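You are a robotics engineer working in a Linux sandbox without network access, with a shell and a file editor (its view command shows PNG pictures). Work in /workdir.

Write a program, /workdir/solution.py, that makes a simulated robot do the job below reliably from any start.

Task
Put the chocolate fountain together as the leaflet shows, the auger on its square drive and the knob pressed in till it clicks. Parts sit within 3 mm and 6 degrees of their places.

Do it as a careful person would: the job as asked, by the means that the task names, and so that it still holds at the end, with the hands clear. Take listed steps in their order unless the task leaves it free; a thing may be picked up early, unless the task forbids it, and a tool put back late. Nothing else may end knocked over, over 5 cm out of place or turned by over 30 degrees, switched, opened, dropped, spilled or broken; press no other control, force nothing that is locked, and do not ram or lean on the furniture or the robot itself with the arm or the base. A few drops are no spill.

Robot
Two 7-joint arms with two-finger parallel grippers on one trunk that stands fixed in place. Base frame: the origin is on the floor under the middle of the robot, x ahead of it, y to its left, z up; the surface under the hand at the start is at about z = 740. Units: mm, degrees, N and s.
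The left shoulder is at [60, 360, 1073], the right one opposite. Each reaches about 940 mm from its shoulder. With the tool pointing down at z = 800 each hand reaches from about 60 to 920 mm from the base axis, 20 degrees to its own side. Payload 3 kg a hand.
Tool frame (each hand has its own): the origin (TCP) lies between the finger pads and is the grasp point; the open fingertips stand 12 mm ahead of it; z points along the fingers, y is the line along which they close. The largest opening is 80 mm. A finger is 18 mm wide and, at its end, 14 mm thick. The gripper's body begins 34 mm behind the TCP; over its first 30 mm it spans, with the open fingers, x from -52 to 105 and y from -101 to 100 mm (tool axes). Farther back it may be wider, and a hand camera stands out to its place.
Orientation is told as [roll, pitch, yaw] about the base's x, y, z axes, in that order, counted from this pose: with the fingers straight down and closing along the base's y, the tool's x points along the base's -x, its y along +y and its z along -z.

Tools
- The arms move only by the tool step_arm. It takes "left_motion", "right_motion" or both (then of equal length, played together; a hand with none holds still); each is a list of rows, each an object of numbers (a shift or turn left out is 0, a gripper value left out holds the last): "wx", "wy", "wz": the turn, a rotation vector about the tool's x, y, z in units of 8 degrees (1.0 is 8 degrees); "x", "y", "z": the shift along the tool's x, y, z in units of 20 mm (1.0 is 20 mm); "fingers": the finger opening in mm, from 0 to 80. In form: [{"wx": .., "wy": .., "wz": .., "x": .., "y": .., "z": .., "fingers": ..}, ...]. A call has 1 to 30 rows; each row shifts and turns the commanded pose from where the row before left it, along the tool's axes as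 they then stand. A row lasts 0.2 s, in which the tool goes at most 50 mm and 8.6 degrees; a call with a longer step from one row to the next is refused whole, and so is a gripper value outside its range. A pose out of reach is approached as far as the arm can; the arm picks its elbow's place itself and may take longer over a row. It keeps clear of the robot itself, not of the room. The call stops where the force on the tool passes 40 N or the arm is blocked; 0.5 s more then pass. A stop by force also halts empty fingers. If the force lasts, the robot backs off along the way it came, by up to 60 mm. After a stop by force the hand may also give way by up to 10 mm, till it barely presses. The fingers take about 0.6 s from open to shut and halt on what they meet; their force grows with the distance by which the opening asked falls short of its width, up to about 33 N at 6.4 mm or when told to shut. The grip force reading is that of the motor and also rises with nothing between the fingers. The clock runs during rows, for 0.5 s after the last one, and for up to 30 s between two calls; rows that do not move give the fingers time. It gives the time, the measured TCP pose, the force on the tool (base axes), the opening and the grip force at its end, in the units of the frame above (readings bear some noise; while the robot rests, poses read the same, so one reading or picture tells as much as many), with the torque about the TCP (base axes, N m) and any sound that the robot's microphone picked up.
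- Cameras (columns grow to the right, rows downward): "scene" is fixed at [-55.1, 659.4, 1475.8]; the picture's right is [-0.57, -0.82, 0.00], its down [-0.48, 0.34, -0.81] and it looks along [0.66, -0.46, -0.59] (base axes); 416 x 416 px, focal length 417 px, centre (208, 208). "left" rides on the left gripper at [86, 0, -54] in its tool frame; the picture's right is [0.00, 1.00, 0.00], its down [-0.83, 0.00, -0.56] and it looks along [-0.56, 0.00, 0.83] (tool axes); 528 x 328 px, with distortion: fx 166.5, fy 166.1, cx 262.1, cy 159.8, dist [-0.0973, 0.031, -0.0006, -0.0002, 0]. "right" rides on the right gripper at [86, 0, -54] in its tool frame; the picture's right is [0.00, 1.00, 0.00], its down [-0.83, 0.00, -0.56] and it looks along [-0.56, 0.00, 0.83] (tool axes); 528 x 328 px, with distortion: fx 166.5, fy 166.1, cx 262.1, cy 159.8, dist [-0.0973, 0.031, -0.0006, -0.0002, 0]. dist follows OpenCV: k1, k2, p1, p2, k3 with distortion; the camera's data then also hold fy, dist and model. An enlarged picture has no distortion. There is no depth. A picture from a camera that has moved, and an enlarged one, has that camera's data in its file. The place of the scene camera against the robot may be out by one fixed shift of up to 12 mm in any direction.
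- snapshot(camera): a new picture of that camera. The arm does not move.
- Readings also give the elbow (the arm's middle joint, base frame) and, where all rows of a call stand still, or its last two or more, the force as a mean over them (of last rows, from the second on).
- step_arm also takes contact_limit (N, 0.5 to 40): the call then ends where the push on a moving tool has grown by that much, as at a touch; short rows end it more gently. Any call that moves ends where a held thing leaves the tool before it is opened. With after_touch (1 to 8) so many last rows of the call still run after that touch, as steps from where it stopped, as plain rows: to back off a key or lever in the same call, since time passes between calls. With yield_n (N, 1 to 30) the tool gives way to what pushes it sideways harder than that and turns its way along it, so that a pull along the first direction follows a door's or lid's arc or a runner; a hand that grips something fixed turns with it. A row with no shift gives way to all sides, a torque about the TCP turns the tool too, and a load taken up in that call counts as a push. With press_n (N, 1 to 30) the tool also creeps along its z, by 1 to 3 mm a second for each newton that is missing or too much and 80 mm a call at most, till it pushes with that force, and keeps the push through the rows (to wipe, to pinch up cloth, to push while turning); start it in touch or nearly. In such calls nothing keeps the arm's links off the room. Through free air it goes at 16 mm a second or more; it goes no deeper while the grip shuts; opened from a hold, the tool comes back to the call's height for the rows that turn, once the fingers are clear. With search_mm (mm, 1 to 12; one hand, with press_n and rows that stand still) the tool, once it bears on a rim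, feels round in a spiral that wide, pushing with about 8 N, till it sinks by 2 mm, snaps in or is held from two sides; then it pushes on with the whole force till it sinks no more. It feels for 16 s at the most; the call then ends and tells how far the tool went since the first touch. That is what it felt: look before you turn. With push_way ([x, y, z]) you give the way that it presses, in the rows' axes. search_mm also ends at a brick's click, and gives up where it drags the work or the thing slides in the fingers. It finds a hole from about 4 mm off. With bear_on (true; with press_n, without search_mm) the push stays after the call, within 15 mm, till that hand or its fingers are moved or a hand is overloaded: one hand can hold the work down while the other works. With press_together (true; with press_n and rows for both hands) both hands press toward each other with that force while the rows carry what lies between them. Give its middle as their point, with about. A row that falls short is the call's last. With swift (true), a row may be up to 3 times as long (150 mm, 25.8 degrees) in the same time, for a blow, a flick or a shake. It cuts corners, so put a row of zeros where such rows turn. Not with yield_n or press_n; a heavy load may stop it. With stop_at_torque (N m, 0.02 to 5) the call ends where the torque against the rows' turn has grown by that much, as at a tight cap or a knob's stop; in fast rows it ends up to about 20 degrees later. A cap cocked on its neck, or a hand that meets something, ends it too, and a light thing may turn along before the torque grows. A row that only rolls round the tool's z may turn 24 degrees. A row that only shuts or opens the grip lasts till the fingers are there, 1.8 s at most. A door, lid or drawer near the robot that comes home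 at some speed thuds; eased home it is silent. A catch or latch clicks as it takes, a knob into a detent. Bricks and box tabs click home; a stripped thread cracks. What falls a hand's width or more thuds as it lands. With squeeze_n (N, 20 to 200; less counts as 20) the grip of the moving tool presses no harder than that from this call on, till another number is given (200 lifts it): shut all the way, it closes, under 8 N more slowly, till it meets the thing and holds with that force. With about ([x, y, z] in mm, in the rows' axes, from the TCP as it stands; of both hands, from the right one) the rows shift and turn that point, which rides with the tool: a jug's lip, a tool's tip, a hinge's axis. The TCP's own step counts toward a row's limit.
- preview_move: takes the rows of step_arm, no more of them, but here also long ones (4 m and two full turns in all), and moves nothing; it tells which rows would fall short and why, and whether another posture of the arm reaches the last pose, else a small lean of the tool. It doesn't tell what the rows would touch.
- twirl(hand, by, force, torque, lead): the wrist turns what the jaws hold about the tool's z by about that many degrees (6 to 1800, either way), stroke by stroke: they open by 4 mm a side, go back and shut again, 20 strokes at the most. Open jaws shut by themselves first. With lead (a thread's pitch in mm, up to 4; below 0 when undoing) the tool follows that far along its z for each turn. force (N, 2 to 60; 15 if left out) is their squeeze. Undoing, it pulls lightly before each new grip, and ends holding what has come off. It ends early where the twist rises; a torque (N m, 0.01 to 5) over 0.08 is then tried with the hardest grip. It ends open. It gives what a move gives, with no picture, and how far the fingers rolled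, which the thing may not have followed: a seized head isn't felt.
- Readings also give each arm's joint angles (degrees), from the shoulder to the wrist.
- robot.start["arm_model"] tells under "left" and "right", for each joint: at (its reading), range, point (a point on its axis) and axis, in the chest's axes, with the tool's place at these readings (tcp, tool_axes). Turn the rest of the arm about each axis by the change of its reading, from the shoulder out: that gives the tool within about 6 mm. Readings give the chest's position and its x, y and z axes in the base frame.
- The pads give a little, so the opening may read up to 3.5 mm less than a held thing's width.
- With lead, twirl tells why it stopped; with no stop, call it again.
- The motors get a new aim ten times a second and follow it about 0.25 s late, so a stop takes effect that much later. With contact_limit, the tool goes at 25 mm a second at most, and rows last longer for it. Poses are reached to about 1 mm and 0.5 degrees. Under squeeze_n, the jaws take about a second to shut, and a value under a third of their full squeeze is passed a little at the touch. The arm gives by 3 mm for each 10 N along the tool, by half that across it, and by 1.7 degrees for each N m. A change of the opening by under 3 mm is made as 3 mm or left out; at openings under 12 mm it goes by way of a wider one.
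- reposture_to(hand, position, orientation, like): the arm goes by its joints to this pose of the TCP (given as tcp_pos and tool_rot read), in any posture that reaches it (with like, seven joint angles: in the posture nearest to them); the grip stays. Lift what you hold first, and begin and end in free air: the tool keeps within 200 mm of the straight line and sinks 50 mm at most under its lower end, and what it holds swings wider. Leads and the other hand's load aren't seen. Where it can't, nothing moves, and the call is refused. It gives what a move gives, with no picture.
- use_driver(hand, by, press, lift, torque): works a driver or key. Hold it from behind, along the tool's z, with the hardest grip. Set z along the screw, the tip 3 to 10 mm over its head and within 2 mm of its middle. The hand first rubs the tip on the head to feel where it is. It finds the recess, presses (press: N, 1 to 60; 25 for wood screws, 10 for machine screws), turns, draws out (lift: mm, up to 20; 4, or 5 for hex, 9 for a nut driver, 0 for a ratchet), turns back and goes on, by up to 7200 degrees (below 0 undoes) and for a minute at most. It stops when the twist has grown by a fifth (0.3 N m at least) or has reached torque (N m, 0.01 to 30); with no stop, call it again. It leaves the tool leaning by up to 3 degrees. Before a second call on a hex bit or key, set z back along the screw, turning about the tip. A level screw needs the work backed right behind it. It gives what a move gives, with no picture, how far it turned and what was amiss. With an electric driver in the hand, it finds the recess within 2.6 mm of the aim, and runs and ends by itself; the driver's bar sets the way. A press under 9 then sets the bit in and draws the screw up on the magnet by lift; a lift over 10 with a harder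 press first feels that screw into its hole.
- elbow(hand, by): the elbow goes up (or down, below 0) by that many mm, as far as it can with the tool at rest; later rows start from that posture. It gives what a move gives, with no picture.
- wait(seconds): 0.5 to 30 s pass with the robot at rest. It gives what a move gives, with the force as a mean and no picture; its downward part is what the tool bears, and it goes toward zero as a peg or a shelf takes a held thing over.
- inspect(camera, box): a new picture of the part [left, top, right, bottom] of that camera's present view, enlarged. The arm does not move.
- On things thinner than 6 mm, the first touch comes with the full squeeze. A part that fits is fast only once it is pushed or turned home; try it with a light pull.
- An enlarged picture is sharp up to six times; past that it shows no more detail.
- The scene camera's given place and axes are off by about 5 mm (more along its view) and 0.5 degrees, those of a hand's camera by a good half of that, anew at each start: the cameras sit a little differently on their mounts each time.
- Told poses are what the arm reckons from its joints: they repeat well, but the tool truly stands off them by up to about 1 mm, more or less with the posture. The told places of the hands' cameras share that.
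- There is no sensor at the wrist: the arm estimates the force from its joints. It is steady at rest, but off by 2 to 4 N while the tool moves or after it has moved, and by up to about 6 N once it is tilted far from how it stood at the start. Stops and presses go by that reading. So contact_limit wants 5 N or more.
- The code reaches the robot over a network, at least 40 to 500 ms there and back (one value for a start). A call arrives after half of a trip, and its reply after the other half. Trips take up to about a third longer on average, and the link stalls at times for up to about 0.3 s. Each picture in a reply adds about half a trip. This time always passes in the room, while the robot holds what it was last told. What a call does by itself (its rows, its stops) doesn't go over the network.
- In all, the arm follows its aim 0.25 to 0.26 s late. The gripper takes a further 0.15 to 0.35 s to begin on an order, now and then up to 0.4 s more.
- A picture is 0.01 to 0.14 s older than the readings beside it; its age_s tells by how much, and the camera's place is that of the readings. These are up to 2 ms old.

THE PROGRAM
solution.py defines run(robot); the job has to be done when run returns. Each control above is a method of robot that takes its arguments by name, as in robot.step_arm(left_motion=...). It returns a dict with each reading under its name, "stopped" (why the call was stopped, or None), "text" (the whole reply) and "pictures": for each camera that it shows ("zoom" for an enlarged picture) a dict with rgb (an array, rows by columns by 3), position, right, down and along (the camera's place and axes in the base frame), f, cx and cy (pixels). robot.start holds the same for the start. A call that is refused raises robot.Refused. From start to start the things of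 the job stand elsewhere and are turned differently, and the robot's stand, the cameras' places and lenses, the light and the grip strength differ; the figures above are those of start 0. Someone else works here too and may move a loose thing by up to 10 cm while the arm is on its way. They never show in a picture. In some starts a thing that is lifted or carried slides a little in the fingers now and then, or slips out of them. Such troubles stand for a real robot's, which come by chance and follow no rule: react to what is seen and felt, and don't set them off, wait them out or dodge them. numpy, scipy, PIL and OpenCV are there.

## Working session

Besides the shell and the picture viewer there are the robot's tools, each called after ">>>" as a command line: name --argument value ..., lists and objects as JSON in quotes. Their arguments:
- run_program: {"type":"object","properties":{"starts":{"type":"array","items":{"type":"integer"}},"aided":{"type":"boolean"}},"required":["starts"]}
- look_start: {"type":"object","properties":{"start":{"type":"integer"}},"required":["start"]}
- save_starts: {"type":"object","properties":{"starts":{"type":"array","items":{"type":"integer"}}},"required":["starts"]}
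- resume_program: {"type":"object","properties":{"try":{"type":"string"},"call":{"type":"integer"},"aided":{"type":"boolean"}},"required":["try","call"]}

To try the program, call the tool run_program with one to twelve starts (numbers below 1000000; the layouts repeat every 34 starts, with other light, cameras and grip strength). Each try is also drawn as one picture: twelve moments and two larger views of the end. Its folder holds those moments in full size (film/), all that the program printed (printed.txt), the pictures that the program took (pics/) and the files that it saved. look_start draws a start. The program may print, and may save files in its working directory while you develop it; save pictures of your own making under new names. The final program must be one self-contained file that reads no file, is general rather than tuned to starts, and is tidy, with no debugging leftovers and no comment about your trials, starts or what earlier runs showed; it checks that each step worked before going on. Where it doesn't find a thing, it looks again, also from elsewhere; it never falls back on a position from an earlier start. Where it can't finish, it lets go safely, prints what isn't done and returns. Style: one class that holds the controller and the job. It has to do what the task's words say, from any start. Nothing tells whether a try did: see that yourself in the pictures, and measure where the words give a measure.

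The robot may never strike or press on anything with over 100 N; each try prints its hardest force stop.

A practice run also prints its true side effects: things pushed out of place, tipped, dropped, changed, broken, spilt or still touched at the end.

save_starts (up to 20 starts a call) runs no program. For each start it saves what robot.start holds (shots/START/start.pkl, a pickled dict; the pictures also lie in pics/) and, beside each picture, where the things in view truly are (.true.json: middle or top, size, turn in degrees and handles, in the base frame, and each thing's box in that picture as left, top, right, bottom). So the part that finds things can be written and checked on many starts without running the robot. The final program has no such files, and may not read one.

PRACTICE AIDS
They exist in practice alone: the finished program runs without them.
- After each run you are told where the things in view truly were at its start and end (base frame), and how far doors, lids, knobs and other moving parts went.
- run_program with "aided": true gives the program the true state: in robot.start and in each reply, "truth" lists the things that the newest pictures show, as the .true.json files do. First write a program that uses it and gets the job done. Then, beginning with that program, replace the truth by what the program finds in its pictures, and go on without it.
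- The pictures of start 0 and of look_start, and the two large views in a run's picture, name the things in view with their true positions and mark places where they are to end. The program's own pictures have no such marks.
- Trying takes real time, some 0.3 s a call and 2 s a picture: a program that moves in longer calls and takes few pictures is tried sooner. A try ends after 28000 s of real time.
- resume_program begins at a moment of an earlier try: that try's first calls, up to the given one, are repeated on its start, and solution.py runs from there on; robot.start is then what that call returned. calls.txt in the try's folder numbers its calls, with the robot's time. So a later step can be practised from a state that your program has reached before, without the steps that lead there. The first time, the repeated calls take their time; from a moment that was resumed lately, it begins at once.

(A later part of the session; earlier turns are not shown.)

```bash
cd /workdir && cat src/g_job.py
```

```text
    # ---- taking a part ----

    def approach(self, name, planner):
        """Bring a hand over the part and measure it from there; gives the plan, or None if there is none."""
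        for _ in range(4):
            plan = planner(name)
            if plan is None:
                return None
            self.park(OTHER[plan["hand"]])
            self.travel(plan["hand"], moved(plan["pose"], LOOK * UP))
            if self.follow(plan, self.pile(name)[0], 10):
                return plan
        raise RuntimeError(f"can't get a steady view of the {name}")

    def follow(self, plan, thing, reach):
        """Measure the part or its stand, and carry the plan along with it; gives whether it changed but little."""
        name, hand, before = plan["name"], plan["hand"], self.place[plan["name"]]
        if not self.locate(hand, thing, reach):
            self.lost.update(self.pile(name))
            raise RuntimeError(f"the {thing} isn't where it was")
        turn = wrap(yaw_of(self.place[name]) - yaw_of(before), 360 if lies(before) else 90)
        old, new = middle_of(name, before), middle_of(name, self.place[name])
        plan["pose"] = self.pose_for(hand, frame_at(new, turn) @ frame_at(-old) @ tool_frame(plan["pose"]))
        return np.linalg.norm(new - old) < 5 and abs(turn) < 12

    def pick(self, plan):
        name, hand = plan["name"], plan["hand"]
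        self.fingers(hand, plan["opening"])
        self.settle(hand, moved(plan["pose"], 30 * UP), 1.0)
        if not self.follow(plan, name, 4):
            raise RuntimeError(f"the {name} has moved")
        pose = plan["pose"]
        touched = self.glide(hand, pose, 4.0, contact_limit=8)
        if self.pose(hand)[2] > pose[2] + 3:
            self.rise(hand, 30)
            raise RuntimeError(f"the fingers met something on their way to the {name}")
        if not touched:
            self.settle(hand, np.r_[pose[:2], self.pose(hand)[2], pose[3:]], 1.0)
        self.fingers(hand, 0)
        if not min(STEPS[name]["width"], plan["width"]) - 5 < self.opening(hand) < plan["width"] + 3:
            self.fingers(hand, plan["opening"])
            self.rise(hand, 30)
            raise RuntimeError(f"the fingers missed the {name}")
        rest = self.place.pop(name)
        grip = np.linalg.inv(self.tool(hand)) @ rest
        if not (name in TIERS and upset(rest)):
            grip = shifted(grip, [0, -middle_of(name, grip)[1], 0])
        self.held[hand] = dict(name=name, grip=grip, rest=rest, width=self.opening(hand), failures=0)
        self.move(hand, moved(self.pose(hand), 40 * UP), 8.0)
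        if lies(rest) and "length" in LYING[name]:
            self.retreat(hand)

    def regard(self, hand):
        """Measure how the part lies in the fingers, in which it may have swung or sunk."""
        name, grip = self.load(hand)
        tool = self.tool(hand)
        for widest in (12, 60):
            frames = [shifted(tool @ swung(grip, swing), -sunk * UP)
                      for swing in range(-widest, widest + 1, 3) for sunk in (12, 0, 24)]
            frame = self.measure(hand, name, frames, 6, [2, 0.3, 2, 0.7, 4, 0.01], axes=tool[:3, :3].T[::2],
                                 pivot=tool, stiffness=0.15 / widest)
            if frame is not None:
                self.held[hand]["grip"] = np.linalg.inv(tool) @ frame
                return
        raise RuntimeError(f"can't make out the {name} in the fingers")

    def set_down(self, hand):
        """Put the load on a free spot of the table, or the auger back on its stand."""
        self.park(OTHER[hand])
        pose = self.free_spot(hand)
        self.travel(hand, moved(pose, 50 * UP))
        self.settle(hand, moved(pose, 26 * UP), 0.6 if self.held[hand]["name"] == "auger" else 2.0)
        self.let_down(hand)

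    def let_down(self, hand):
        """Lower the load till it bears on something, and let it go."""
        self.glide(hand, moved(self.pose(hand), (TABLE - 8 - self.lowest(hand)) * UP), 3.0, contact_limit=6)
        self.let_go(hand)

    def hand_over(self, hand):
        """Turn an upset tier on its edge, and take it by its collar with the other hand."""
        other, (name, grip) = OTHER[hand], self.load(hand)
        collar = frame_at((STEPS[name]["tip"] + 10) * UP, 0, 30) @ GRIP

        def taking(tier, back):
            return self.pose_for(other, spun(tier, heading(tier[2, :3])) @ shifted(collar, back * UP))

        def merit(pose):
            theirs = [taking(tool_frame(pose) @ grip, back) for back in (0, LOOK)]
            gap = min(self.room(hand, pose, load=(name, grip))[0], self.room(other, theirs).min())
            return min(gap, 30) + np.linalg.norm(pose[:2] - self.place["base"][:2, 3]) / 40 - pose[2] / 15

        spots = itertools.product((480, 560, 640), (-160, 0, 160), (920, 980, 1040, 1100), (-70, -90, -110))
        self.travel(hand, max((np.array([x, y, z, 0, -75, yaw * SIDE[hand]], float) for x, y, z, yaw in spots),
                              key=merit))
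        frame = self.tool(hand) @ grip
        self.travel(other, taking(frame, LOOK))
        self.fingers(other, STEPS[name]["width"] + RELEASE + 2)
        for back in (30, 20):
            frames = [frame @ frame_at([0, 0, 0], 0, *tilt) for tilt in itertools.product((-12, 0, 12), repeat=2)]
            frame = self.measure(other, name, frames, 10, [5, 5, 5, 8, 8, 0.01], axes=frame[:3, :2].T)
            if frame is None:
                raise RuntimeError(f"can't make out the {name} in the {hand} hand")
            self.settle(other, taking(frame, back), 1.0)
        touched = self.glide(other, taking(frame, 0), 4.0, contact_limit=8)
        if not touched:
            self.fingers(other, 0)
        if abs(self.opening(other) - STEPS[name]["width"]) > 5:
            self.fingers(other, STEPS[name]["width"] + RELEASE + 2)
            self.move(other, taking(frame, LOOK), 15.0)
            self.fingers(other, OPEN)
            raise RuntimeError(f"the {other} hand missed the {name}")
        self.held[other] = dict(name=name, grip=np.linalg.inv(self.tool(other)) @ frame,
                                rest=resting(name, frame[:3, 3], 0), width=self.opening(other), failures=0)
        self.fingers(hand, self.held.pop(hand)["width"] + RELEASE + 2)
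        self.move(hand, moved(self.pose(hand), -LOOK * frame[:3, 2]), 15.0)
        self.fingers(hand, OPEN)

    def shift(self, name):
        """Take a part to a better place on the table."""
        plan = self.approach(name, self.plan_shift)
        if plan is None:
            raise RuntimeError(f"no room to take the {name}")
        self.pick(plan)
        if name in TIERS and upset(self.held[plan["hand"]]["rest"]):
            self.hand_over(plan["hand"])
        self.set_down(self.active())

    def fetch(self, name):
        """Take a part by a grip that serves to put it on, by way of a better place if need be."""
        if name == "basin":
            apart = np.linalg.norm((self.place["column"] - self.place["base"])[:2, 3])
            if apart < radius_of("basin") + radius_of("column") + 8:
                self.shift("column")
        plan = self.approach(name, self.plan)
        if plan is None:
            self.shift(name)
            plan = self.approach(name, self.plan)
        if plan is None:
            raise RuntimeError(f"no grip brings the {name} onto the fountain")
        self.pick(plan)

    # ---- putting it on ----

    def peek(self, hand, name, hover):
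        """Measure where the fountain stands by one of its parts, from where the load doesn't hide it."""
        frame = self.place["base" if name == "drive" else name]
        shifts = [(0, 0, up) for up in (0, 25)] + [
            (reach * np.cos(turn), reach * np.sin(turn), up) for reach in (35, 70, 110, 160) for up in (0, 25)
            for turn in np.radians(hover[5] + np.arange(0, 360, 45))]
        poses = np.array([moved(hover, shift) for shift in shifts])
        gaps = self.room(hand, poses, self.opening(hand), self.load(hand))
        seen = np.array([len(self.edges(name, frame, self.lens_at(hand, pose))[0]) if gap > 12 else 0
                         for pose, gap in zip(poses, gaps)])
        way = np.linalg.norm(shifts, axis=1) + 0.7 * np.linalg.norm((poses - self.pose(hand))[:, :2], axis=1)
        merit = seen / max(seen.max(), 1) - way / 330 - 0.2 * self.misgiving(poses)
        self.travel(hand, poses[int(np.argmax(merit - 9 * (seen < 30)))])
        if not self.locate(hand, "basin" if name == "drive" else name, 7):
            self.lost.add("basin" if "basin" in self.stack else "base")
            raise RuntimeError("the fountain isn't where it was")
        if name == "drive" and not self.find_drive(hand):
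            raise RuntimeError("can't make out the drive")

    def seated_pose(self, hand, near):
        """The pose that holds the load upright on its seat, turned as little as can be from the pose near."""
        name, grip = self.load(hand)
        yaw = heading((tool_frame(near) @ grip)[:3, 0])
        if name == "auger":
            yaw += wrap(self.turned["base"] - yaw, 90)
        return self.pose_for(hand, self.seat(name, yaw) @ np.linalg.inv(grip))

    def height(self, hand):
        """How far the load's foot is over its seat."""
        name, grip = self.load(hand)
        return (self.tool(hand) @ grip - self.seat(name, 0))[2, 3]

    def put(self, hand):
        held = self.held[hand]
        name, step = held["name"], STEPS[held["name"]]
        rise = step["entry"] - step["seat"]
        self.park(OTHER[hand])
        self.regard(hand)
        put = self.best_put(hand, name, held["grip"], held["width"])
        if put is None:
            raise RuntimeError(f"the {name} can't be put on as it is held")
        self.peek(hand, step["onto"], moved(put["pose"], (rise + HOVER) * UP))
        self.travel(hand, moved(self.seated_pose(hand, put["pose"]), (rise + HOVER) * UP))
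        self.regard(hand)
        grip = held["grip"]
        for twist, swing in itertools.product(step.get("twists", [0]), step.get("swings", [0])):
            held["grip"] = spun(swung(grip, swing), twist)
            self.settle(hand, moved(self.seated_pose(hand, put["pose"]), (rise + 6) * UP), 0.5, held["grip"][:3, 3])
            self.clicked = False
            if self.lower(hand, put["slide"]):
                break
            self.rise(hand, rise + 6 - self.height(hand))
        else:
            held["grip"] = grip
            self.rise(hand, HOVER)
            raise RuntimeError(f"the {name} doesn't go down to its seat")
        self.let_go(hand)

    def lower(self, hand, slide):
        """Lower the load till it bears on its seat, or is slide mm over it; gives whether it got there.

        Where it catches, the hand feels for the way in, but not with the knob, which would swing aside.
        """
        for feel in [False] if self.held[hand]["name"] == "knob" else [False, True]:
            if feel:
                way = [float(v) for v in -self.tool(hand)[2, :3]]
                self.command(hand, [{}, {}], press_n=8, search_mm=4, push_way=way)
            if self.height(hand) > slide + 3:
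                goal = moved(self.pose(hand), ((slide or -7) - self.height(hand)) * UP)
                if not (self.glide(hand, goal, 3.0, contact_limit=7) or slide):
                    return False
            if self.height(hand) < slide + 3:
                return True
        return False

    def check(self, hand, name, loose=1):
        """Make sure, from several sides if need be, that the part sits home, and give its frame.

        loose widens the bounds. A part that isn't seen there counts as lost.
        """
        top = carry(self.place[name], height_of(name) * UP)
        for turn in (None, -50, 50, -110):
            if turn:
                self.travel(hand, self.vantage(hand, top, 70, self.azimuth(hand, top) + turn * SIDE[hand]))
                self.locate(hand, "basin", 7)
            frame = self.measure(hand, name, [self.place[name]], 4, [2, 2, 2, 2, 2, 0.01])
            if frame is None and name in TIERS and self.push_off(hand, name):
                raise RuntimeError(f"the {name} hung on the column")
            if frame is None or name == "knob" and self.proof[name]["quality"] < SURE:
                continue
            if np.linalg.norm((frame - self.place[name])[:3, 3]) < 3.5 * loose and lean(frame) < 4 * loose:
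                return frame
        self.stack.remove(name)
        self.fallen.add(name)
        self.lost.add(name)
        raise RuntimeError(f"the {name} isn't seen to sit home")
```

```bash
cd /workdir && cat src/d_mot.py && cat /tmp/m_r.py && cat mkres.py && cat build.sh final.sh
```

```text
    # ---- readings and moves ----

    def pose(self, hand):
        roll, pitch, yaw = self.reading[hand + "_tool_rot"]
        return np.r_[self.reading[hand + "_tcp_pos"], roll, pitch, self.yaw[hand] + wrap(yaw - self.yaw[hand])]

    def tool(self, hand):
        return tool_frame(self.pose(hand))

    def opening(self, hand):
        return self.reading[hand + "_grip_width"]

    def command(self, hand, rows, **options):
        """Play the rows; gives why they stopped early, or None."""
        self.reading = self.robot.step_arm(**{hand + "_motion": rows}, **options)
        self.yaw[hand] = self.pose(hand)[5]
        heard = [line for line in self.reading["text"].splitlines() if "heard" in line]
        self.clicked |= any("snap" in line or "click" in line for line in heard)
        if hand in self.held and (self.opening(hand) < self.held[hand]["width"] - 5
                                  or "left the tool" in (self.reading["stopped"] or "")):
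            name = self.held[hand]["name"]
            self.let_go(hand, fallen=True)
            raise RuntimeError(f"the {name} slipped out of the fingers")
        return self.reading["stopped"]

    def let_go(self, hand, fallen=False):
        """Open the fingers and rise. Over the fountain's middle the load counts as on it, else as on the table."""
        held = self.held.pop(hand)
        name, frame = held["name"], self.tool(hand) @ held["grip"]
        if np.linalg.norm((frame - self.place["base"])[:2, 3]) < 15 and not lies(frame):
            self.turned[name] = yaw_of(frame)
            self.stack.append(name)
            self.restack(self.place["base"][:3, 3])
        else:
            self.keep(name, settled(name, frame))
            self.fallen.discard(name)
            if fallen:
                self.fallen.add(name)
                self.lost.add(name)
        self.fingers(hand, held["width"] + RELEASE + 2)
        self.rise(hand, 45)
        self.fingers(hand, OPEN)

    def fingers(self, hand, opening):
        self.command(hand, [{"fingers": float(min(opening, OPEN))}, {}, {}])

    def glide(self, hand, goal, stride=40.0, **options):
        """Move straight to a pose; gives why it stopped early, or None."""
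        poses = self.path([self.pose(hand), goal], stride, 7.0)
        for leg in np.array_split(poses, -(-len(poses) // 24)):
            frames = tool_frames(np.vstack([self.pose(hand), leg]))
            steps = np.linalg.inv(frames[:-1]) @ frames[1:]
            turns = Rotation.from_matrix(steps[:, :3, :3]).as_rotvec(degrees=True)
            rows = [dict(zip(("x", "y", "z", "wx", "wy", "wz"), map(float, numbers)))
                    for numbers in np.hstack([steps[:, :3, 3] / 20, turns / 8])]
            stopped = self.command(hand, rows + [{}], **options)
            if stopped:
                return stopped
        return None

    def move(self, hand, goal, stride=40.0, **options):
        """Move straight through free air, and make sure of having arrived."""
        for _ in range(3):
            stopped = self.glide(hand, goal, stride, **options)
            if stopped:
                raise RuntimeError(f"the {hand} arm was stopped: {stopped}")
            miss = np.abs(self.pose(hand) - goal)
            if miss[:3].max() < 4 and miss[3:].max() < 2:
                return
        raise RuntimeError(f"the {hand} arm fell short")

    def settle(self, hand, goal, tolerance, tip=(0, 0, 0)):
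        """Move to a pose near by, and trim it till the tool's point tip is in place."""
        if np.abs(self.pose(hand) - goal).max() > 1.5:
            self.move(hand, goal, 15.0)
        for _ in range(4):
            miss = carry(tool_frame(goal), tip) - carry(self.tool(hand), tip)
            if np.linalg.norm(miss[:2]) < tolerance and abs(miss[2]) < 1:
                break
            self.move(hand, moved(self.pose(hand), 0.8 * miss))

    def rise(self, hand, height):
        self.move(hand, moved(self.pose(hand), height * UP), 15.0)

    def retreat(self, hand):
        """Go straight up above all that stands on the table, drawing the arm in where it must."""
        pose = self.pose(hand)
        inward = unit(np.r_[self.shoulder[hand][:2] - pose[:2], 0])
        for pull in range(0, 200, 20):
            goal = moved(pose, max(1020 - self.lowest(hand), 0) * UP + pull * inward)
            if self.posture(hand, goal)[1][0] > 0:
                return self.move(hand, goal, 25.0)
        return self.rise(hand, 50)

    def load(self, hand):
        return (self.held[hand]["name"], self.held[hand]["grip"]) if hand in self.held else None

    def lowest(self, hand):
        """The height of the load's lowest point, or else of the grasp point."""
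        points = self.skin(*self.load(hand)) if hand in self.held else np.zeros((1, 3))
        return carry(self.tool(hand), points)[:, 2].min()

    def route(self, hand, goal):
        """Corners of a short and roomy way to the goal, or None; a load goes up first, and then across."""
        start = self.pose(hand)
        scale = np.array([1, 1, 1, 3, 3, 3])

        def gaps(poses):
            return self.room(hand, poses, self.opening(hand), self.load(hand), far=self.pose(OTHER[hand]))

        ends, top, nodes = gaps([start, goal]), max(start[2], goal[2]), []
        if ends[1] < 1:
            return None
        for end in (start, goal, (start + goal) / 2):
            inward = unit(self.shoulder[hand][:2] - end[:2])
            heights = [end[2] + 45, top, top + 60, max(top + 120, 980), max(top + 120, 1090)]
            nodes += [np.r_[end[:2] + pull * inward, height, tilt * end[3:5], end[5]]
                      for height, pull, tilt in itertools.product(heights, (0, 110), (0, 1))]
        nodes += [moved(start, [35 * x, 35 * y, 10]) for x, y in itertools.product((-1, 0, 1), repeat=2)]
        nodes = np.unique(np.round(nodes), axis=0)
        nodes = np.vstack([start, goal, nodes[gaps(nodes) > 8]])
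        legs, low = nodes[:, None] - nodes, np.minimum.outer(nodes[:, 2], nodes[:, 2]) < top - 30
        cost = np.linalg.norm(legs * scale, axis=-1) + 80
        cost += 3 * (hand in self.held) * low * np.linalg.norm(legs[..., :2], axis=-1)
        tried = set()
        while True:
            length, before = dijkstra(cost, indices=0, return_predecessors=True)
            if length[1] == np.inf:
                return None
            way = [1]
            while way[0]:
                way.insert(0, before[way[0]])
            if tried >= set(zip(way, way[1:])):
                return nodes[way[1:]]
            for leg in set(zip(way, way[1:])) - tried:
                poses = self.path(nodes[list(leg)])
                near = np.min([gap - 3 + 0.25 * np.linalg.norm(poses[:, :3] - end[:3], axis=1)
                               for gap, end in zip(ends, (start, goal))], axis=0)
                found = gaps(poses)
                blocked = (found < np.minimum(near, 8)).any()
                cost[leg] += np.inf if blocked else 0.55 * max((np.minimum(near, 35) - found).max(), 0) ** 2
                tried.add(leg)

    def travel(self, hand, goal):
        way = self.route(hand, goal)
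        if way is None:
            self.retreat(hand)
            way = self.route(hand, goal)
        if way is None:
            raise RuntimeError(f"no free way for the {hand} arm")
        for corner in way:
            if np.abs(corner - self.pose(hand)).max() > 2:
                self.move(hand, corner, 30.0 if hand in self.held else 45.0)
                self.raise_elbow(hand)

    def raise_elbow(self, hand):
        """Bring the elbow back up to where the plans take it to be."""
        for _ in range(4):
            height = self.reading[hand + "_elbow"][2]
            if height > self.posture(hand, self.pose(hand))[0][0, 0, 2] - 8:
                return
            self.reading = self.robot.elbow(hand=hand, by=300)
            if self.reading["stopped"] or self.reading[hand + "_elbow"][2] < height + 2:
                return

    def contorted(self, hand):
        """Whether the upper arm has rolled over, so that it reaches less than the plans reckon."""
        return abs(self.reading[hand + "_joint angles"][2]) > 90

    def park(self, hand):
        if np.abs(PARK[hand] - self.pose(hand)).max() > 20:
            self.travel(hand, PARK[hand])
        if self.contorted(hand):
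            position, orientation = PARK[hand].reshape(2, 3).tolist()
            self.reading = self.robot.reposture_to(hand=hand, position=position, orientation=orientation,
                                                   like=PARK_JOINTS)

def _main(c):
    c.trim={h:np.array(v) for h,v in STATE['trim'].items()}; c.place={n:np.array(v) for n,v in STATE['place'].items()}
    c.calibrated=set(SIDE); c.turned=STATE['turned']; c.stack=list(STATE['stack']); c.restack(c.place['base'][:3,3])
    n='small tier'; c.lost={n}; c.fallen={n}; c.place[n]=resting(n,[623,-270],0)
    print(c.attempt(c.fit,n,times=2))
# mkres.py rundir mainfile : build with the state that this run ended in
import sys,pickle,numpy as np,subprocess,glob
S=pickle.load(open(sys.argv[1]+'/log.pkl','rb'))['state']
P=pickle.load(open('/workdir/shots/%s/start.pkl'%sys.argv[1].split('start')[-1],'rb'))
def pl(x):
    if isinstance(x,dict): return {k:pl(v) for k,v in x.items()}
    if isinstance(x,np.ndarray): return x.tolist()
    if isinstance(x,(list,set,tuple)): return [pl(v) for v in x]
    if isinstance(x,np.generic): return x.item()
    return x
for p in P['pictures'].values(): p['rgb']=None
P={k:v for k,v in P.items() if k not in('text','truth')}
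open('/tmp/m_res.py','w').write('STATE=%r\nSTART=%r\n'%(pl(S),pl(P))+'''
_init=Fountain.__init__
def _init2(self,robot):
    now=robot.start
    for p in START['pictures'].values(): p['rgb']=np.zeros((328,528,3),np.uint8)
    robot.start=START; _init(self,robot); self.reading=now
    for h in SIDE: self.yaw[h]=self.pose_for(h,self.tool(h))[5]
Fountain.__init__=_init2
'''+open(sys.argv[2]).read())
subprocess.run(['/workdir/build.sh','/tmp/m_res.py'])
#!/bin/bash
# usage: build.sh [mainfile]  (dev build with logging)
cd /workdir; cat src/*.py dbg.py ${1:-m_all.py} > solution.py; python3 -c "import ast;ast.parse(open('solution.py').read())"
#!/bin/bash
# final.sh : the self-contained program
cd /workdir; (cat src/*.py; printf '\n\ndef run(robot):\n    Fountain(robot).build()\n') > solution.py; python3 -c "import ast;ast.parse(open('solution.py').read())"
```

```bash
cd /workdir && cat src/e_look.py
```

```text
    # ---- finding things ----

    def lens_at(self, hand, pose):
        """What the hand's camera would be at this pose."""
        tool = tool_frame(pose)
        return dict(self.lens[hand], frame=tool @ self.mount[hand] @ self.trim[hand], hand=hand, tool=tool,
                    opening=self.opening(hand))

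    def measure(self, hand, name, frames, reach, freedom, **search):
        """Fit a thing near any of the frames in a new enlarged picture; gives its frame, or None."""
        lens = self.lens_at(hand, self.pose(hand))
        points = np.vstack([self.edges(name, frame, lens)[0] for frame in frames[::1 + len(frames) // 5]])
        view = self.close_view(hand, points, reach + 3) if len(points) > 15 else None
        if view is None:
            return None
        frame, quality = self.seek(name, view, frames, reach, freedom, **search)
        if quality < SHAPES[name].get("enough", 0.5):
            return None
        self.proof[name] = dict(view, quality=quality)
        return frame

    def sight(self, hand, name, guess, reach):
        """Fit a thing that rests near the frame guess; gives its frame, or None."""
        if lies(guess):
            rolls = range(0, 360, 45) if "flight" in SHAPES[name] else [0]
            frames = [spun(tipped(name, guess, turn), roll) for turn in LYING[name]["turns"] for roll in rolls]
        elif name in self.fallen and name in self.lost and name not in ("auger", "column"):
            frames = [tipped(name, guess, 0, *tilt) for tilt in itertools.product((-24, -12, 0, 12, 24), repeat=2)]
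        else:
            frames = [spun(guess, turn) for turn in SHAPES[name].get("turns", [0])]
        frame = self.measure(hand, name, frames, reach, self.freedom(hand, name, guess))
        return frame if frame is not None and self.genuine(hand, name, frame) else None

    def locate(self, hand, name, reach):
        """Measure a thing again, and keep its place; gives whether it is there."""
        frame = self.sight(hand, name, self.place[name], reach)
        if frame is not None:
            self.keep(name, frame)
        return frame is not None

    def freedom(self, hand, name, frame):
        """How far a resting thing may be off along and about its own axes."""
        askew = name in self.fallen and name not in self.stack and name != "knob"
        depth = 5 if askew or hand not in self.calibrated else 0.2 if name == "knob" else 1.2
        tilt = 8 if askew else 0.01
        if lies(frame):
            return [depth, 4, 4, 10, tilt, 20 if name == "auger" else 0.01]
        return [4, 4, depth, tilt, tilt, 10 if SHAPES[name].get("square") else 0.01]

    def genuine(self, hand, name, frame):
        """Whether a fit is the thing itself.

        The knob must be dark. A thing that is sought must be in fair sight, rest on something, be
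        inside no other and, if a tier, be of no other size.
        """
        view, sought = self.proof[name], self.astray(name)
        if lies(frame) and name not in LYING:
            return False
        if sought and hand in self.calibrated and name not in self.stack:
            skin = self.skin(name, frame)
            gaps = {other: self.distance(other, at, skin).min() for other, at in self.place.items()
                    if not self.astray(other)}
            afloat = min([skin[:, 2].min() - TABLE] + [gaps[other] for other in gaps if other != "leaflet"])
            if self.support(name, frame, view) < 0.1 or afloat > 10 or min(gaps.values(), default=0) < -5:
                return False
        if name == "knob":
            return self.darkness(name, frame, view) > (min(0.65, 1.33 - view["quality"]) if sought else 0.35)
        if name in TIERS and sought:
            freedom = self.freedom(hand, name, frame)
            return name == max(TIERS, key=lambda tier: self.seek(tier, view, [frame], 12, freedom)[1])
        return True

    def pile(self, name):
        """A loose part, after the stand that it is on, if any."""
        on_stand = name == "auger" and name in self.place and name not in self.stack and not lies(self.place[name])
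        return ["auger stand", name] if on_stand else [name]

    def keep(self, name, frame):
        """Note where a thing rests, and what stands on it or under it."""
        self.lost -= set(self.stack) if name in self.stack else {name}
        if name in self.stack:
            self.restack(frame[:3, 3] - self.level(name) * UP)
        elif name == "auger" and not lies(frame):
            self.place[name] = self.on_stand(yaw_of(frame))
        else:
            flat = settled(name, frame)
            askew = np.linalg.norm((frame - flat)[:3, 2]) > 0.08 or frame[2, 3] > flat[2, 3] + 5
            self.place[name] = frame if askew and name in self.fallen else flat
            if name in self.pile("auger")[:-1]:
                self.place["auger"] = self.on_stand(yaw_of(self.place["auger"]))

    def on_stand(self, yaw):
        """The auger's frame on its stand, turned as near to yaw as the square peg allows."""
        stand = shifted(self.place["auger stand"], STAND * UP)
        return spun(stand, 90 * round((yaw - yaw_of(stand)) / 90))

    def astray(self, name):
        """Whether the thing, or what it stands on, has to be found again."""
        return bool(self.lost & set(self.stack if name in self.stack else self.pile(name)))

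    def restack(self, foot):
        """Note the fountain, as far as it is built, as standing on this point."""
        for name in self.stack:
            self.place[name] = frame_at(foot + self.level(name) * UP, self.turned.get(name, 0))

    def level(self, name):
        return STEPS[name]["seat"] if name in STEPS and name in self.stack else 0

    def vacant(self, name, frame):
        """Whether the thing could be at this frame without being inside another."""
        point, share = middle_of(name, frame), 0.3 if name in self.fallen else 0.7
        for other, at in self.place.items():
            if other == "leaflet":
                gap = self.distance(other, at, point[None])[0]
            else:
                apart = np.linalg.norm((middle_of(other, at) - point)[:2])
                gap = apart - share * (radius_of(name) + radius_of(other))
            if gap < 0 and other != name and not self.astray(other):
                return False
        return True

    def guesses(self, name, view):
        """Where a wide picture suggests the thing, standing or lying, each with the reach of a search."""
        if name == "auger":
            yield self.on_stand(0), 5
        tilts = tilts_of(name)[:None if self.calibrated else 1]
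        for level, tilt in itertools.product(LEVELS if name in self.fallen else [self.level(name)], tilts):
            frames = [frame for frame in self.sweep(name, view, level, tilt)
                      if abs(frame[1, 3] - view["frame"][1, 3]) < 290 and self.vacant(name, frame)]
            for frame in frames[:4 if tilt and not level else 2]:
                yield frame, 35 if lies(frame) and "length" in LYING[name] else 16

    def spot(self, hand, names):
        """Look for the things in a wide picture, and confirm each in an enlarged one."""
        view = self.wide_view(hand)
        if not self.calibrated:
            self.spot_leaflet(view)
        for name in names:
            best, quality = None, SURE
            for guess in self.guesses(name, view):
                frame = self.sight(hand, name, *guess)
                if frame is not None and self.proof[name]["quality"] > quality:
                    best, quality = frame, self.proof[name]["quality"]
                if quality > SURE + 0.12 * (name in self.fallen):
                    break
            if best is not None:
                self.keep(name, best)

    def spot_leaflet(self, view):
        """Keep the best match so far of the leaflet's foot and sides, within the arms' reach."""
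        tiles = [frame_at([x, view["frame"][1, 3] + y, TABLE]) for x in range(740, 1000, 105)
                 for y in range(-210, 211, 105)]
        frame, quality = self.seek("leaflet", view, tiles, 55, [9, 9, 5, 0.01, 0.01, 3])
        if quality > self.leaflet_match:
            self.place["leaflet"] = frame_at([*frame[:2, 3], TABLE], yaw_of(frame))
            self.leaflet_match = quality

    def survey(self, names, needed):
        """Look from one station after another till the needed things among the names are found."""
        stations = [(640, 140, 1050, 12), (640, 400, 1050, 12), (730, 270, 1090, 0), (520, 270, 1050, 12),
                    (730, 40, 1090, 0), (700, 500, 1090, 0), (480, 20, 1050, 20)]
        for number, (x, y, z, pitch) in enumerate(stations):
            for hand in sorted(set(SIDE) - set(self.held), key=lambda h: -abs(self.pose(h)[1])):
                missing = [name for name in names if name in self.lost]
                leaflet_known = self.calibrated or number > (1 if self.leaflet_match > 0.75 else 3)
                if leaflet_known and not set(missing) & set(needed):
                    return
                goal = np.array([x, y * SIDE[hand], z, 0, pitch, 0], float)
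                goal[:2] += (0, 40, -40)[len(self.troubles) % 3]
                if self.route(hand, goal) is None:
                    self.park(OTHER[hand])
                if self.route(hand, goal) is not None:
                    self.travel(hand, goal)
                    self.spot(hand, missing)
        missing = [name for name in needed if name in self.lost]
        if missing:
            raise RuntimeError("can't find the " + ", ".join(missing))

    def find_again(self):
        """Look for the things that aren't where they were: first from above the hand, then from the stations."""
        names = [name for name in (*SOUGHT, "auger") if name in self.lost and name in self.place]
        if not names:
            return
        hand = self.active()
        self.retreat(hand)
        if hand in self.held:
            self.park(hand)
        else:
            self.spot(hand, names)
        self.survey(names, names)

    def misgiving(self, poses):
        """How often trouble has come at about each of the poses."""
        return (np.abs(np.atleast_2d(poses)[:, None] - self.troubles) < [30, 30, 110, 10, 10, 25]).all(2).sum(1)

    def vantage(self, hand, point, back, yaw):
        """A roomy pose that has the point about back mm ahead of the fingers, turned near yaw."""
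        poses, costs = [], []
        for turn, pitch, more in itertools.product(range(-180, 180, 15), (0, -15, 15, -30, 30), (0, 35, 80)):
            tool = frame_at(point, yaw + turn, pitch) @ DOWN @ frame_at(-(back + more) * UP)
            poses.append(self.pose_for(hand, tool))
            costs.append(abs(poses[-1][5] - yaw) + 1.5 * abs(pitch) + 0.8 * more)
        gaps = self.room(hand, poses, self.opening(hand), self.load(hand))
        if gaps.max() < 10:
            raise RuntimeError(f"the {hand} arm has no room to look")
        costs = costs + 8 * np.maximum(25 - gaps, 0) + 1000 * (gaps < 10) + 30 * self.misgiving(poses)
        return poses[int(np.argmin(costs))]

    def calibrate(self, hand):
        """Find how the camera sits on the hand, from views of the base's ring from several sides."""
        self.park(OTHER[hand])
        sights, spread = [], np.array([4, 4, 6, 0.35, 0.35, 0.35])

        def misses(x):
            trim = frame_at(x[:3], *x[3:6])
            seen = np.array([carry(told @ trim, point) for told, point in sights])
            return np.r_[((seen - [*x[6:], TABLE + 58]) / [0.3, 0.3, 0.4]).ravel(), x[:6] / spread]

        for back, turn in ((190, 70), (55, 70), (55, -10), (190, -60), (55, -100), (90, -170)):
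            ring = carry(self.place["base"], 58 * UP)
            self.travel(hand, self.vantage(hand, ring, back, self.azimuth(hand, ring) + turn * SIDE[hand]))
            lens = self.lens_at(hand, self.pose(hand))["frame"]
            depths = [0] if sights else [-8, -4, 0, 4, 8]
            frames = [shifted(self.place["base"], depth * unit(ring - lens[:3, 3])) for depth in depths]
            frame = self.measure(hand, "base", frames, 12, [6, 6, 6, 0.01, 0.01, 0.01])
            if frame is None:
                continue
            view = self.proof["base"]
            sights.append((view["told"], local(view["frame"], carry(frame, 58 * UP))))
            fit = least_squares(misses, np.r_[np.zeros(6), ring[:2]], loss="soft_l1", f_scale=2.0)
            self.trim[hand] = frame_at(fit.x[:3], *fit.x[3:6])
            self.restack(np.r_[fit.x[6:], TABLE])
        if len(sights) < 4 or np.abs(fit.fun).max() > 8:
            self.lost.add("base")
            raise RuntimeError(f"the {hand} camera's views of the base disagree")
        self.calibrated.add(hand)
        self.find_drive(hand)
        for name, view in list(self.proof.items()):
            if view["hand"] == hand and name not in self.stack and name in self.place:
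                view["frame"] = view["told"] @ self.trim[hand]
                guess = self.place[name]
                frame, quality = self.seek(name, view, [guess], 10, self.freedom(hand, name, guess))
                if quality > SHAPES[name].get("enough", 0.5):
                    self.keep(name, frame)

    def find_drive(self, hand):
        """Measure how the square drive is turned; gives whether it could be made out."""
        frames = [frame_at(self.place["base"][:3, 3], yaw) for yaw in SHAPES["drive"]["turns"]]
        frame = self.measure(hand, "drive", frames, 2, [1, 1, 0.3, 0.01, 0.01, 5])
        if frame is not None:
            self.turned["base"] = yaw_of(frame)
            self.keep("base", frame)
        return frame is not None
```

```bash
cd /workdir && cat src/c_vis.py
```

```text
    # ---- pictures ----

    @staticmethod
    def camera_frame(picture):
        u, _, vt = np.linalg.svd(np.stack([picture[axis] for axis in ("right", "down", "along")], 1))
        frame = frame_at(picture["position"])
        frame[:3, :3] = u @ vt
        return frame

    @staticmethod
    def project(view, points):
        x, y, z = np.moveaxis(local(view["frame"], points), -1, 0)
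        z = np.maximum(z, 1.0)
        x, y = x / z, y / z
        if view.get("dist") is not None:
            k1, k2, p1, p2, _ = view["dist"]
            square = np.minimum(x * x + y * y, 6.0)
            bulge = 1 + square * (k1 + k2 * square)
            x, y = (x * bulge + 2 * p1 * x * y + p2 * (square + 2 * x * x),
                    y * bulge + 2 * p2 * x * y + p1 * (square + 2 * y * y))
        return np.stack([view["cx"] - 0.5 + view["f"] * x, view["cy"] - 0.5 + view.get("fy", view["f"]) * y], -1)

    def develop(self, hand, picture):
        """A picture with its true camera frame and its colour gradients."""
        told = self.camera_frame(picture)
        view = dict(picture, told=told, frame=told @ self.trim[hand], hand=hand,
                    tool=self.tool(hand), opening=self.opening(hand))
        view["tone"] = 16 * np.sqrt(picture["rgb"].astype(np.float32) + 4)
        smooth = cv2.GaussianBlur(view["tone"], (0, 0), 1.0)
        view["slope"] = [cv2.Sobel(smooth, cv2.CV_32F, dx, 1 - dx) / 8 for dx in (1, 0)]
        view["noise"] = max(0.8, 3 * float(np.median(np.abs(view["slope"][0]))))
        return view

    def wide_view(self, hand):
        return self.develop(hand, self.robot.snapshot(camera=hand)["pictures"][hand])

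    def close_view(self, hand, points, margin):
        """An enlarged picture that holds the points and margin mm around them, or None."""
        lens = self.lens_at(hand, self.pose(hand))
        around = np.vstack([np.eye(3)[:2], -np.eye(3)[:2]]) * margin
        pixels = self.project(lens, (points[:, None] + around).reshape(-1, 3))
        size = np.array(lens["rgb"].shape[1::-1])
        middle = (pixels.min(0) + pixels.max(0)) / 2
        half = np.maximum(np.ptp(pixels, axis=0) / 2 + 2, size / 12)
        low, high = np.clip(middle - half, 0, size).astype(int), np.clip(middle + half, 0, size).astype(int)
        if (high - low).min() < 20:
            return None
        reply = self.robot.inspect(camera=hand, box=[int(v) for v in (*low, *high)])
        return self.develop(hand, reply["pictures"]["zoom"])

    def outline(self, name, eye):
        """A thing's edges from an eye in its frame: rows of point, tangent, outward step and colour."""
        def edge(points, outward, colour):
            outward, colour = (np.broadcast_to(v, points.shape) for v in (outward, colour))
            return np.hstack([points, unit(np.gradient(points, axis=0)), outward, colour])

        if name == "leaflet":
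            slope = np.array([np.tan(LEAFLET_LEAN), 0, 1]) * LEAFLET_TOP
            ends = np.array([[0, -LEAFLET_HALF, 1], [0, LEAFLET_HALF, 1]])
            return np.vstack([edge(np.linspace(*ends, 22), [-1, 0, 0], BRIGHT_IN)] +
                             [edge(np.linspace(end, end + 0.3 * slope, 16), unit(end), BRIGHT_IN) for end in ends])
        shape, edges = SHAPES[name], []
        bearing, away = np.arctan2(eye[1], eye[0]), np.hypot(eye[0], eye[1])

        def spokes(turn):
            return np.stack([np.cos(turn), np.sin(turn), np.zeros_like(turn)], -1)

        for radius, z, colour in shape.get("rings", []) + (shape.get("under", []) if eye[2] < 0 else []):
            out = spokes(np.linspace(0, 2 * np.pi, int(np.clip(2.5 * radius, 28, 72)), endpoint=False))
            edges.append(edge(radius * out + z * UP, out, colour))
        for half, z, colour in shape.get("squares", ()):
            for out in spokes(np.arange(4) * np.pi / 2):
                across = np.linspace(-0.85, 0.85, 14)[:, None] * np.cross(UP, out)
                edges.append(edge(half * (out + across) + z * UP, out, colour))
        for radius, low, high, colour in shape.get("walls", ()):
            if away > 1.2 * radius:
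                heights = np.linspace(low + 1, high - 1, int(np.clip((high - low) / 1.3, 6, 16)))[:, None]
                for out in spokes(bearing + np.array([-1, 1]) * np.arccos(radius / away)):
                    edges.append(edge(radius * out + heights * UP, out, colour))
        if "flight" in shape:
            radius, top, lead = shape["flight"]
            turn = np.radians(np.arange(-2460, 0, 12.0))
            flight = edge(radius * spokes(turn) + (top + lead * turn[:, None] / (2 * np.pi)) * UP, spokes(turn), ANY)
            edges.append(flight[np.abs(np.cos(turn - bearing)) < 0.6])
        edges = np.vstack(edges)
        return self.silhouette(name, edges, eye) if "silhouette" in shape else edges

    def silhouette(self, name, edges, eye):
        """Those edges that have the thing on one side only, with its colour against the ground."""
        rays = unit(edges[:, :3] - eye)
        side = unit(np.cross(rays, edges[:, 3:6]))
        line = edges[:, None, :3] + np.arange(-45, 45, 1.0)[:, None] * rays[:, None]
        plus, minus = (self.distance(name, np.eye(4), line + step * side[:, None]).min(1) for step in (1, -1))
        edges[:, 6:9], edges[:, 9:] = side * np.sign(plus - minus)[:, None], SHAPES[name]["silhouette"]
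        return edges[np.maximum(plus, minus) > 0.7]

    def in_sight(self, view, points, solids):
        """Which points neither the solids nor the hand's own fingers hide."""
        rays = view["frame"][:3, 3] - points
        steps = np.r_[np.arange(1.2, 30, 1.2), np.arange(30, 260, 3.0)]
        length = np.linalg.norm(rays, axis=1, keepdims=True)
        samples = points[:, None] + rays[:, None] * np.minimum(steps / length, 0.9)[..., None]
        clear = np.ones(len(points), bool)
        for name, frame in solids.items():
            clear &= self.distance(name, frame, samples).min(1) > -0.45
        near = points[:, None] + rays[:, None] * (1 - np.minimum(np.arange(60, 150, 3.0) / length, 1))[..., None]
        x, y, z = np.moveaxis(local(view["tool"], near), -1, 0)
        side = np.abs(y) - view["opening"] / 2
        finger = (np.abs(x) < 11) & (z < 13.5) & (side > np.where(z > -9, -1, 6)) & (side < np.where(z > -9, 16, 28))
        palm = (np.abs(x) < 22) & (z < -33) & (np.abs(y) < 105)
        pixels = self.project(view, points)
        inside = ((pixels > 4) & (pixels < np.array(view["rgb"].shape[1::-1]) - 5)).all(1)
        return clear & inside & ~(finger | palm).any(1)

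    def solids(self, view, name, frame):
        """The thing at this frame, with all else that could stand before it."""
        solids = {other: at for other, at in self.place.items() if other in self.stack or not self.astray(other)}
        if name in self.stack and name in solids:
            shift = (frame - solids[name])[:3, 3] * [1, 1, 0]
            solids.update({other: shifted(solids[other], shift) for other in self.stack})
        if view["hand"] in self.held:
            load, grip = self.load(view["hand"])
            solids[load] = view["tool"] @ grip
        solids[name] = frame
        if name == "leaflet":
            del solids[name]
        eye, middle = view["frame"][:2, 3], frame[:2, 3]
        reach = np.linalg.norm(eye - middle) + 170
        return {other: at for other, at in solids.items() if other == "leaflet"
                or np.linalg.norm(at[:2, 3] - eye) + np.linalg.norm(at[:2, 3] - middle) < reach + 90}

    def edges(self, name, frame, view):
        """The visible edge points with pixel, outward normal in the picture and colour."""
        rows = self.outline(name, local(frame, view["frame"][:3, 3]))
        points = carry(frame, rows[:, :3])
        keep = self.in_sight(view, points, self.solids(view, name, frame))
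        rows, points = rows[keep], points[keep]
        pixels = self.project(view, points)
        tangent, outward = (self.project(view, points + 0.1 * rows[:, k:k + 3] @ frame[:3, :3].T) - pixels
                            for k in (3, 6))
        normals = unit(tangent[:, ::-1] * [1, -1])
        normals *= np.where((normals * outward).sum(1, keepdims=True) < 0, -1, 1)
        return points, pixels, normals, rows[:, 9:]

    @staticmethod
    def contrast(view, pixels, normals, colours):
        """How strongly the picture changes across each edge at the pixels (samples, edges, 2)."""
        spots = np.ascontiguousarray(pixels, np.float32)
        dx, dy = (cv2.remap(slope, spots, None, cv2.INTER_LINEAR) for slope in view["slope"])
        nx, ny, colours = (v.astype(np.float32) for v in (normals[:, :1], normals[:, 1:], colours))
        across, along = dx * nx + dy * ny, dx * ny - dy * nx
        strength = np.where(colours.any(1), (across * colours).sum(-1), np.sqrt((across ** 2).mean(-1)))
        return np.maximum(strength - 0.7 * np.sqrt((along ** 2).mean(-1)), 0)

    def scan(self, name, view, frame, shifts):
        """How well the thing's edges match at each shift of the frame, from 0 to 1."""
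        points, _, normals, colours = self.edges(name, frame, view)
        if not len(points):
            return np.zeros(len(shifts))
        keep = slice(None, None, 1 + len(points) // 110)
        pixels = self.project(view, points[keep] + shifts[:, None])
        strength = self.contrast(view, pixels, normals[keep], colours[keep])
        return (strength / (strength + 3 * view["noise"])).sum(1) / max(strength.shape[1], 25)

    def refine(self, name, view, frame, freedom, pivot=None):
        """Draw the frame onto the edges; gives it with the share of edge points that were met.

        freedom is how far it may be off, along and about its own axes or those of the frame pivot.
        """
        pivot = frame if pivot is None else pivot
        first, change, prior = frame, np.zeros(6), np.diag(1 / np.square(freedom))
        for window in (5.0, 3.5, 2.5, 2.5, 2.5):
            points, pixels, normals, colours = self.edges(name, frame, view)
            if len(points) < 12:
                return first, 0.0
            pull = np.stack([((self.project(view, points + 0.1 * axis) - pixels) * normals).sum(1) * 10
                             for axis in pivot[:3, :3].T], 1)
            scale = max(1.0, 0.25 * float(np.median(np.linalg.norm(pull, axis=1))))
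            steps = np.linspace(-window, window, 41)
            strength = self.contrast(view, pixels + scale * steps[:, None, None] * normals, normals, colours)
            peak = (strength >= np.roll(strength, 1, 0)) & (strength > np.roll(strength, -1, 0))
            peak[[0, -1]] = False
            worth = peak * strength * np.exp(-(steps[:, None] / window) ** 2)
            found = worth.max(0) > view["noise"]
            if found.sum() < 12:
                return first, 0.0
            misses = steps[worth.argmax(0)][found]
            slopes = np.hstack([pull, np.radians(np.cross(local(pivot, points), pull))])[found] / scale
            step = np.zeros(6)
            for _ in range(6):
                weight = 40 / len(misses) / (1 + ((misses - slopes @ step) / (0.3 * window)) ** 2) ** 2
                step = np.linalg.solve(slopes.T @ (weight[:, None] * slopes) + prior,
                                       slopes.T @ (weight * misses) - prior @ change)
            change += step
            frame = pivot @ frame_at(change[:3], *change[:2:-1]) @ np.linalg.inv(pivot) @ first
        return frame, (np.abs(misses) < 1.1).sum() / max(len(points), 40)

    def seek(self, name, view, frames, reach, freedom, axes=None, pivot=None, stiffness=0.0):
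        """The best fit within reach of any of the frames, searching along two axes (x and y if None).

        stiffness is what each degree counts against a fit that leans from the middle one of the frames.
        """
        def merit(fit):
            match = self.scan(name, view, fit[0], np.zeros((1, 3)))[0]
            return match + 0.3 * fit[1] - stiffness * lean(np.linalg.inv(frames[len(frames) // 2]) @ fit[0])

        eye, axes = view["frame"][:3, 3], np.eye(3)[:2] if axes is None else axes
        ray = carry(frames[0], self.outline(name, local(frames[0], eye))[:, :3].mean(0)) - eye
        stride = max(2.2 * np.linalg.norm(ray) / view["f"], reach / 28)
        line = np.arange(-(reach // stride), reach // stride + 1) * stride
        shifts = np.array(list(itertools.product(line, line))) @ axes
        scores = np.array([self.scan(name, view, frame, shifts) for frame in frames])
        starts = [shifted(frames[k], shifts[scores[k].argmax()]) for k in np.argsort(-scores.max(1))[:6]]
        fits = [self.refine(name, view, frame, freedom, pivot) for frame in starts + [frames[len(frames) // 2]]]
        if min(freedom[:3]) > 1:
            best = max(fits, key=merit)[0]
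            fits += [self.refine(name, view, shifted(best, depth * unit(ray)), freedom, pivot)
                     for depth in (-4, -2, 2, 4)]
        return max(fits, key=merit)

    def support(self, name, frame, view):
        """How much of a thing's outline is met, counting only the direction in which that is least."""
        _, pixels, normals, colours = self.edges(name, frame, view)
        around = pixels + np.array([-1.5, 0, 1.5])[:, None, None] * normals
        met = normals[self.contrast(view, around, normals, colours).max(0) > view["noise"]]
        return np.linalg.eigvalsh(met.T @ met)[0] / len(self.outline(name, local(frame, view["frame"][:3, 3])))

    def darkness(self, name, frame, view):
        """The share of a thing's outline that is in sight and has it darker than all around."""
        points, pixels, normals, _ = self.edges(name, frame, view)
        if len(points) < 12:
            return 0.0
        per_mm = view["f"] / np.linalg.norm(points.mean(0) - view["frame"][:3, 3])
        grey = cv2.GaussianBlur(view["rgb"].mean(2).astype(np.float32), (0, 0), 0.5 * per_mm)
        inside, outside = (cv2.remap(grey, np.float32(pixels + step * per_mm * normals)[None], None,
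                                     cv2.INTER_LINEAR, borderMode=cv2.BORDER_REPLICATE)[0] for step in (-2, 4))
        dark = (inside < 0.9 * outside) & (inside < 0.8 * np.median(outside))
        return dark.sum() / len(self.outline(name, local(frame, view["frame"][:3, 3])))

    def sweep(self, name, view, level, tilt):
        """Frames level mm over the table at which a wide picture shows the thing's marks, best first."""
        shape, cell = (LYING if 0 < tilt < 180 else SHAPES)[name], 2.0
        length = shape.get("length", 0)
        yaws = range(0, 180, 6) if length else [0]
        axes = np.arange(250, 1120, cell), view["frame"][1, 3] + np.arange(-400, 400, cell)
        grid = np.stack(np.meshgrid(*axes, indexing="ij"), -1)
        size = grid.shape[:2]
        total = np.zeros((len(yaws), *size), np.float32)
        for radius, z, colour in shape.get("marks", ()):
            height = TABLE + level + (height_of(name) - z if tilt == 180 else z)
            pixels = self.project(view, np.dstack([grid, np.full(size, height)]))
            plane = cv2.remap(view["tone"], np.float32(pixels), None, cv2.INTER_LINEAR, borderMode=cv2.BORDER_REPLICATE)
            plane = plane @ np.float32(colour if any(colour) else DARK_IN)
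            plane = cv2.GaussianBlur(plane, (0, 0), shape.get("blur", 1.5) / cell)
            dx, dy = (cv2.Sobel(plane, cv2.CV_32F, 1 - k, k) / 8 for k in (1, 0))
            for (layer, yaw), step in itertools.product(zip(total, yaws), range(24)):
                turn = np.radians(yaw + 90 + 180 * step if length else 15 * step)
                c, s = np.float32([np.cos(turn), np.sin(turn)])
                across = dx * c + dy * s if any(colour) else np.abs(dx * c + dy * s)
                strength = np.maximum(across - 0.5 * np.abs(dx * s - dy * c), 0)
                x, y = (radius * np.array([c, s]) + length * (step / 23 - 0.5) * np.array([-s, c])) / cell
                layer += cv2.warpAffine(strength / (strength + 3), np.float32([[1, 0, -y], [0, 1, -x]]), size[::-1])
        best = total.max(0) / (24 * len(shape.get("marks", [0])))
        peaks = np.argwhere((best == cv2.dilate(best, np.ones((21, 21), np.uint8))) & (best > 0.3))
        return [shifted(resting(name, grid[i, j], yaws[total[:, i, j].argmax()], tilt), level * UP)
                for i, j in sorted(peaks, key=lambda peak: -best[tuple(peak)])]
```

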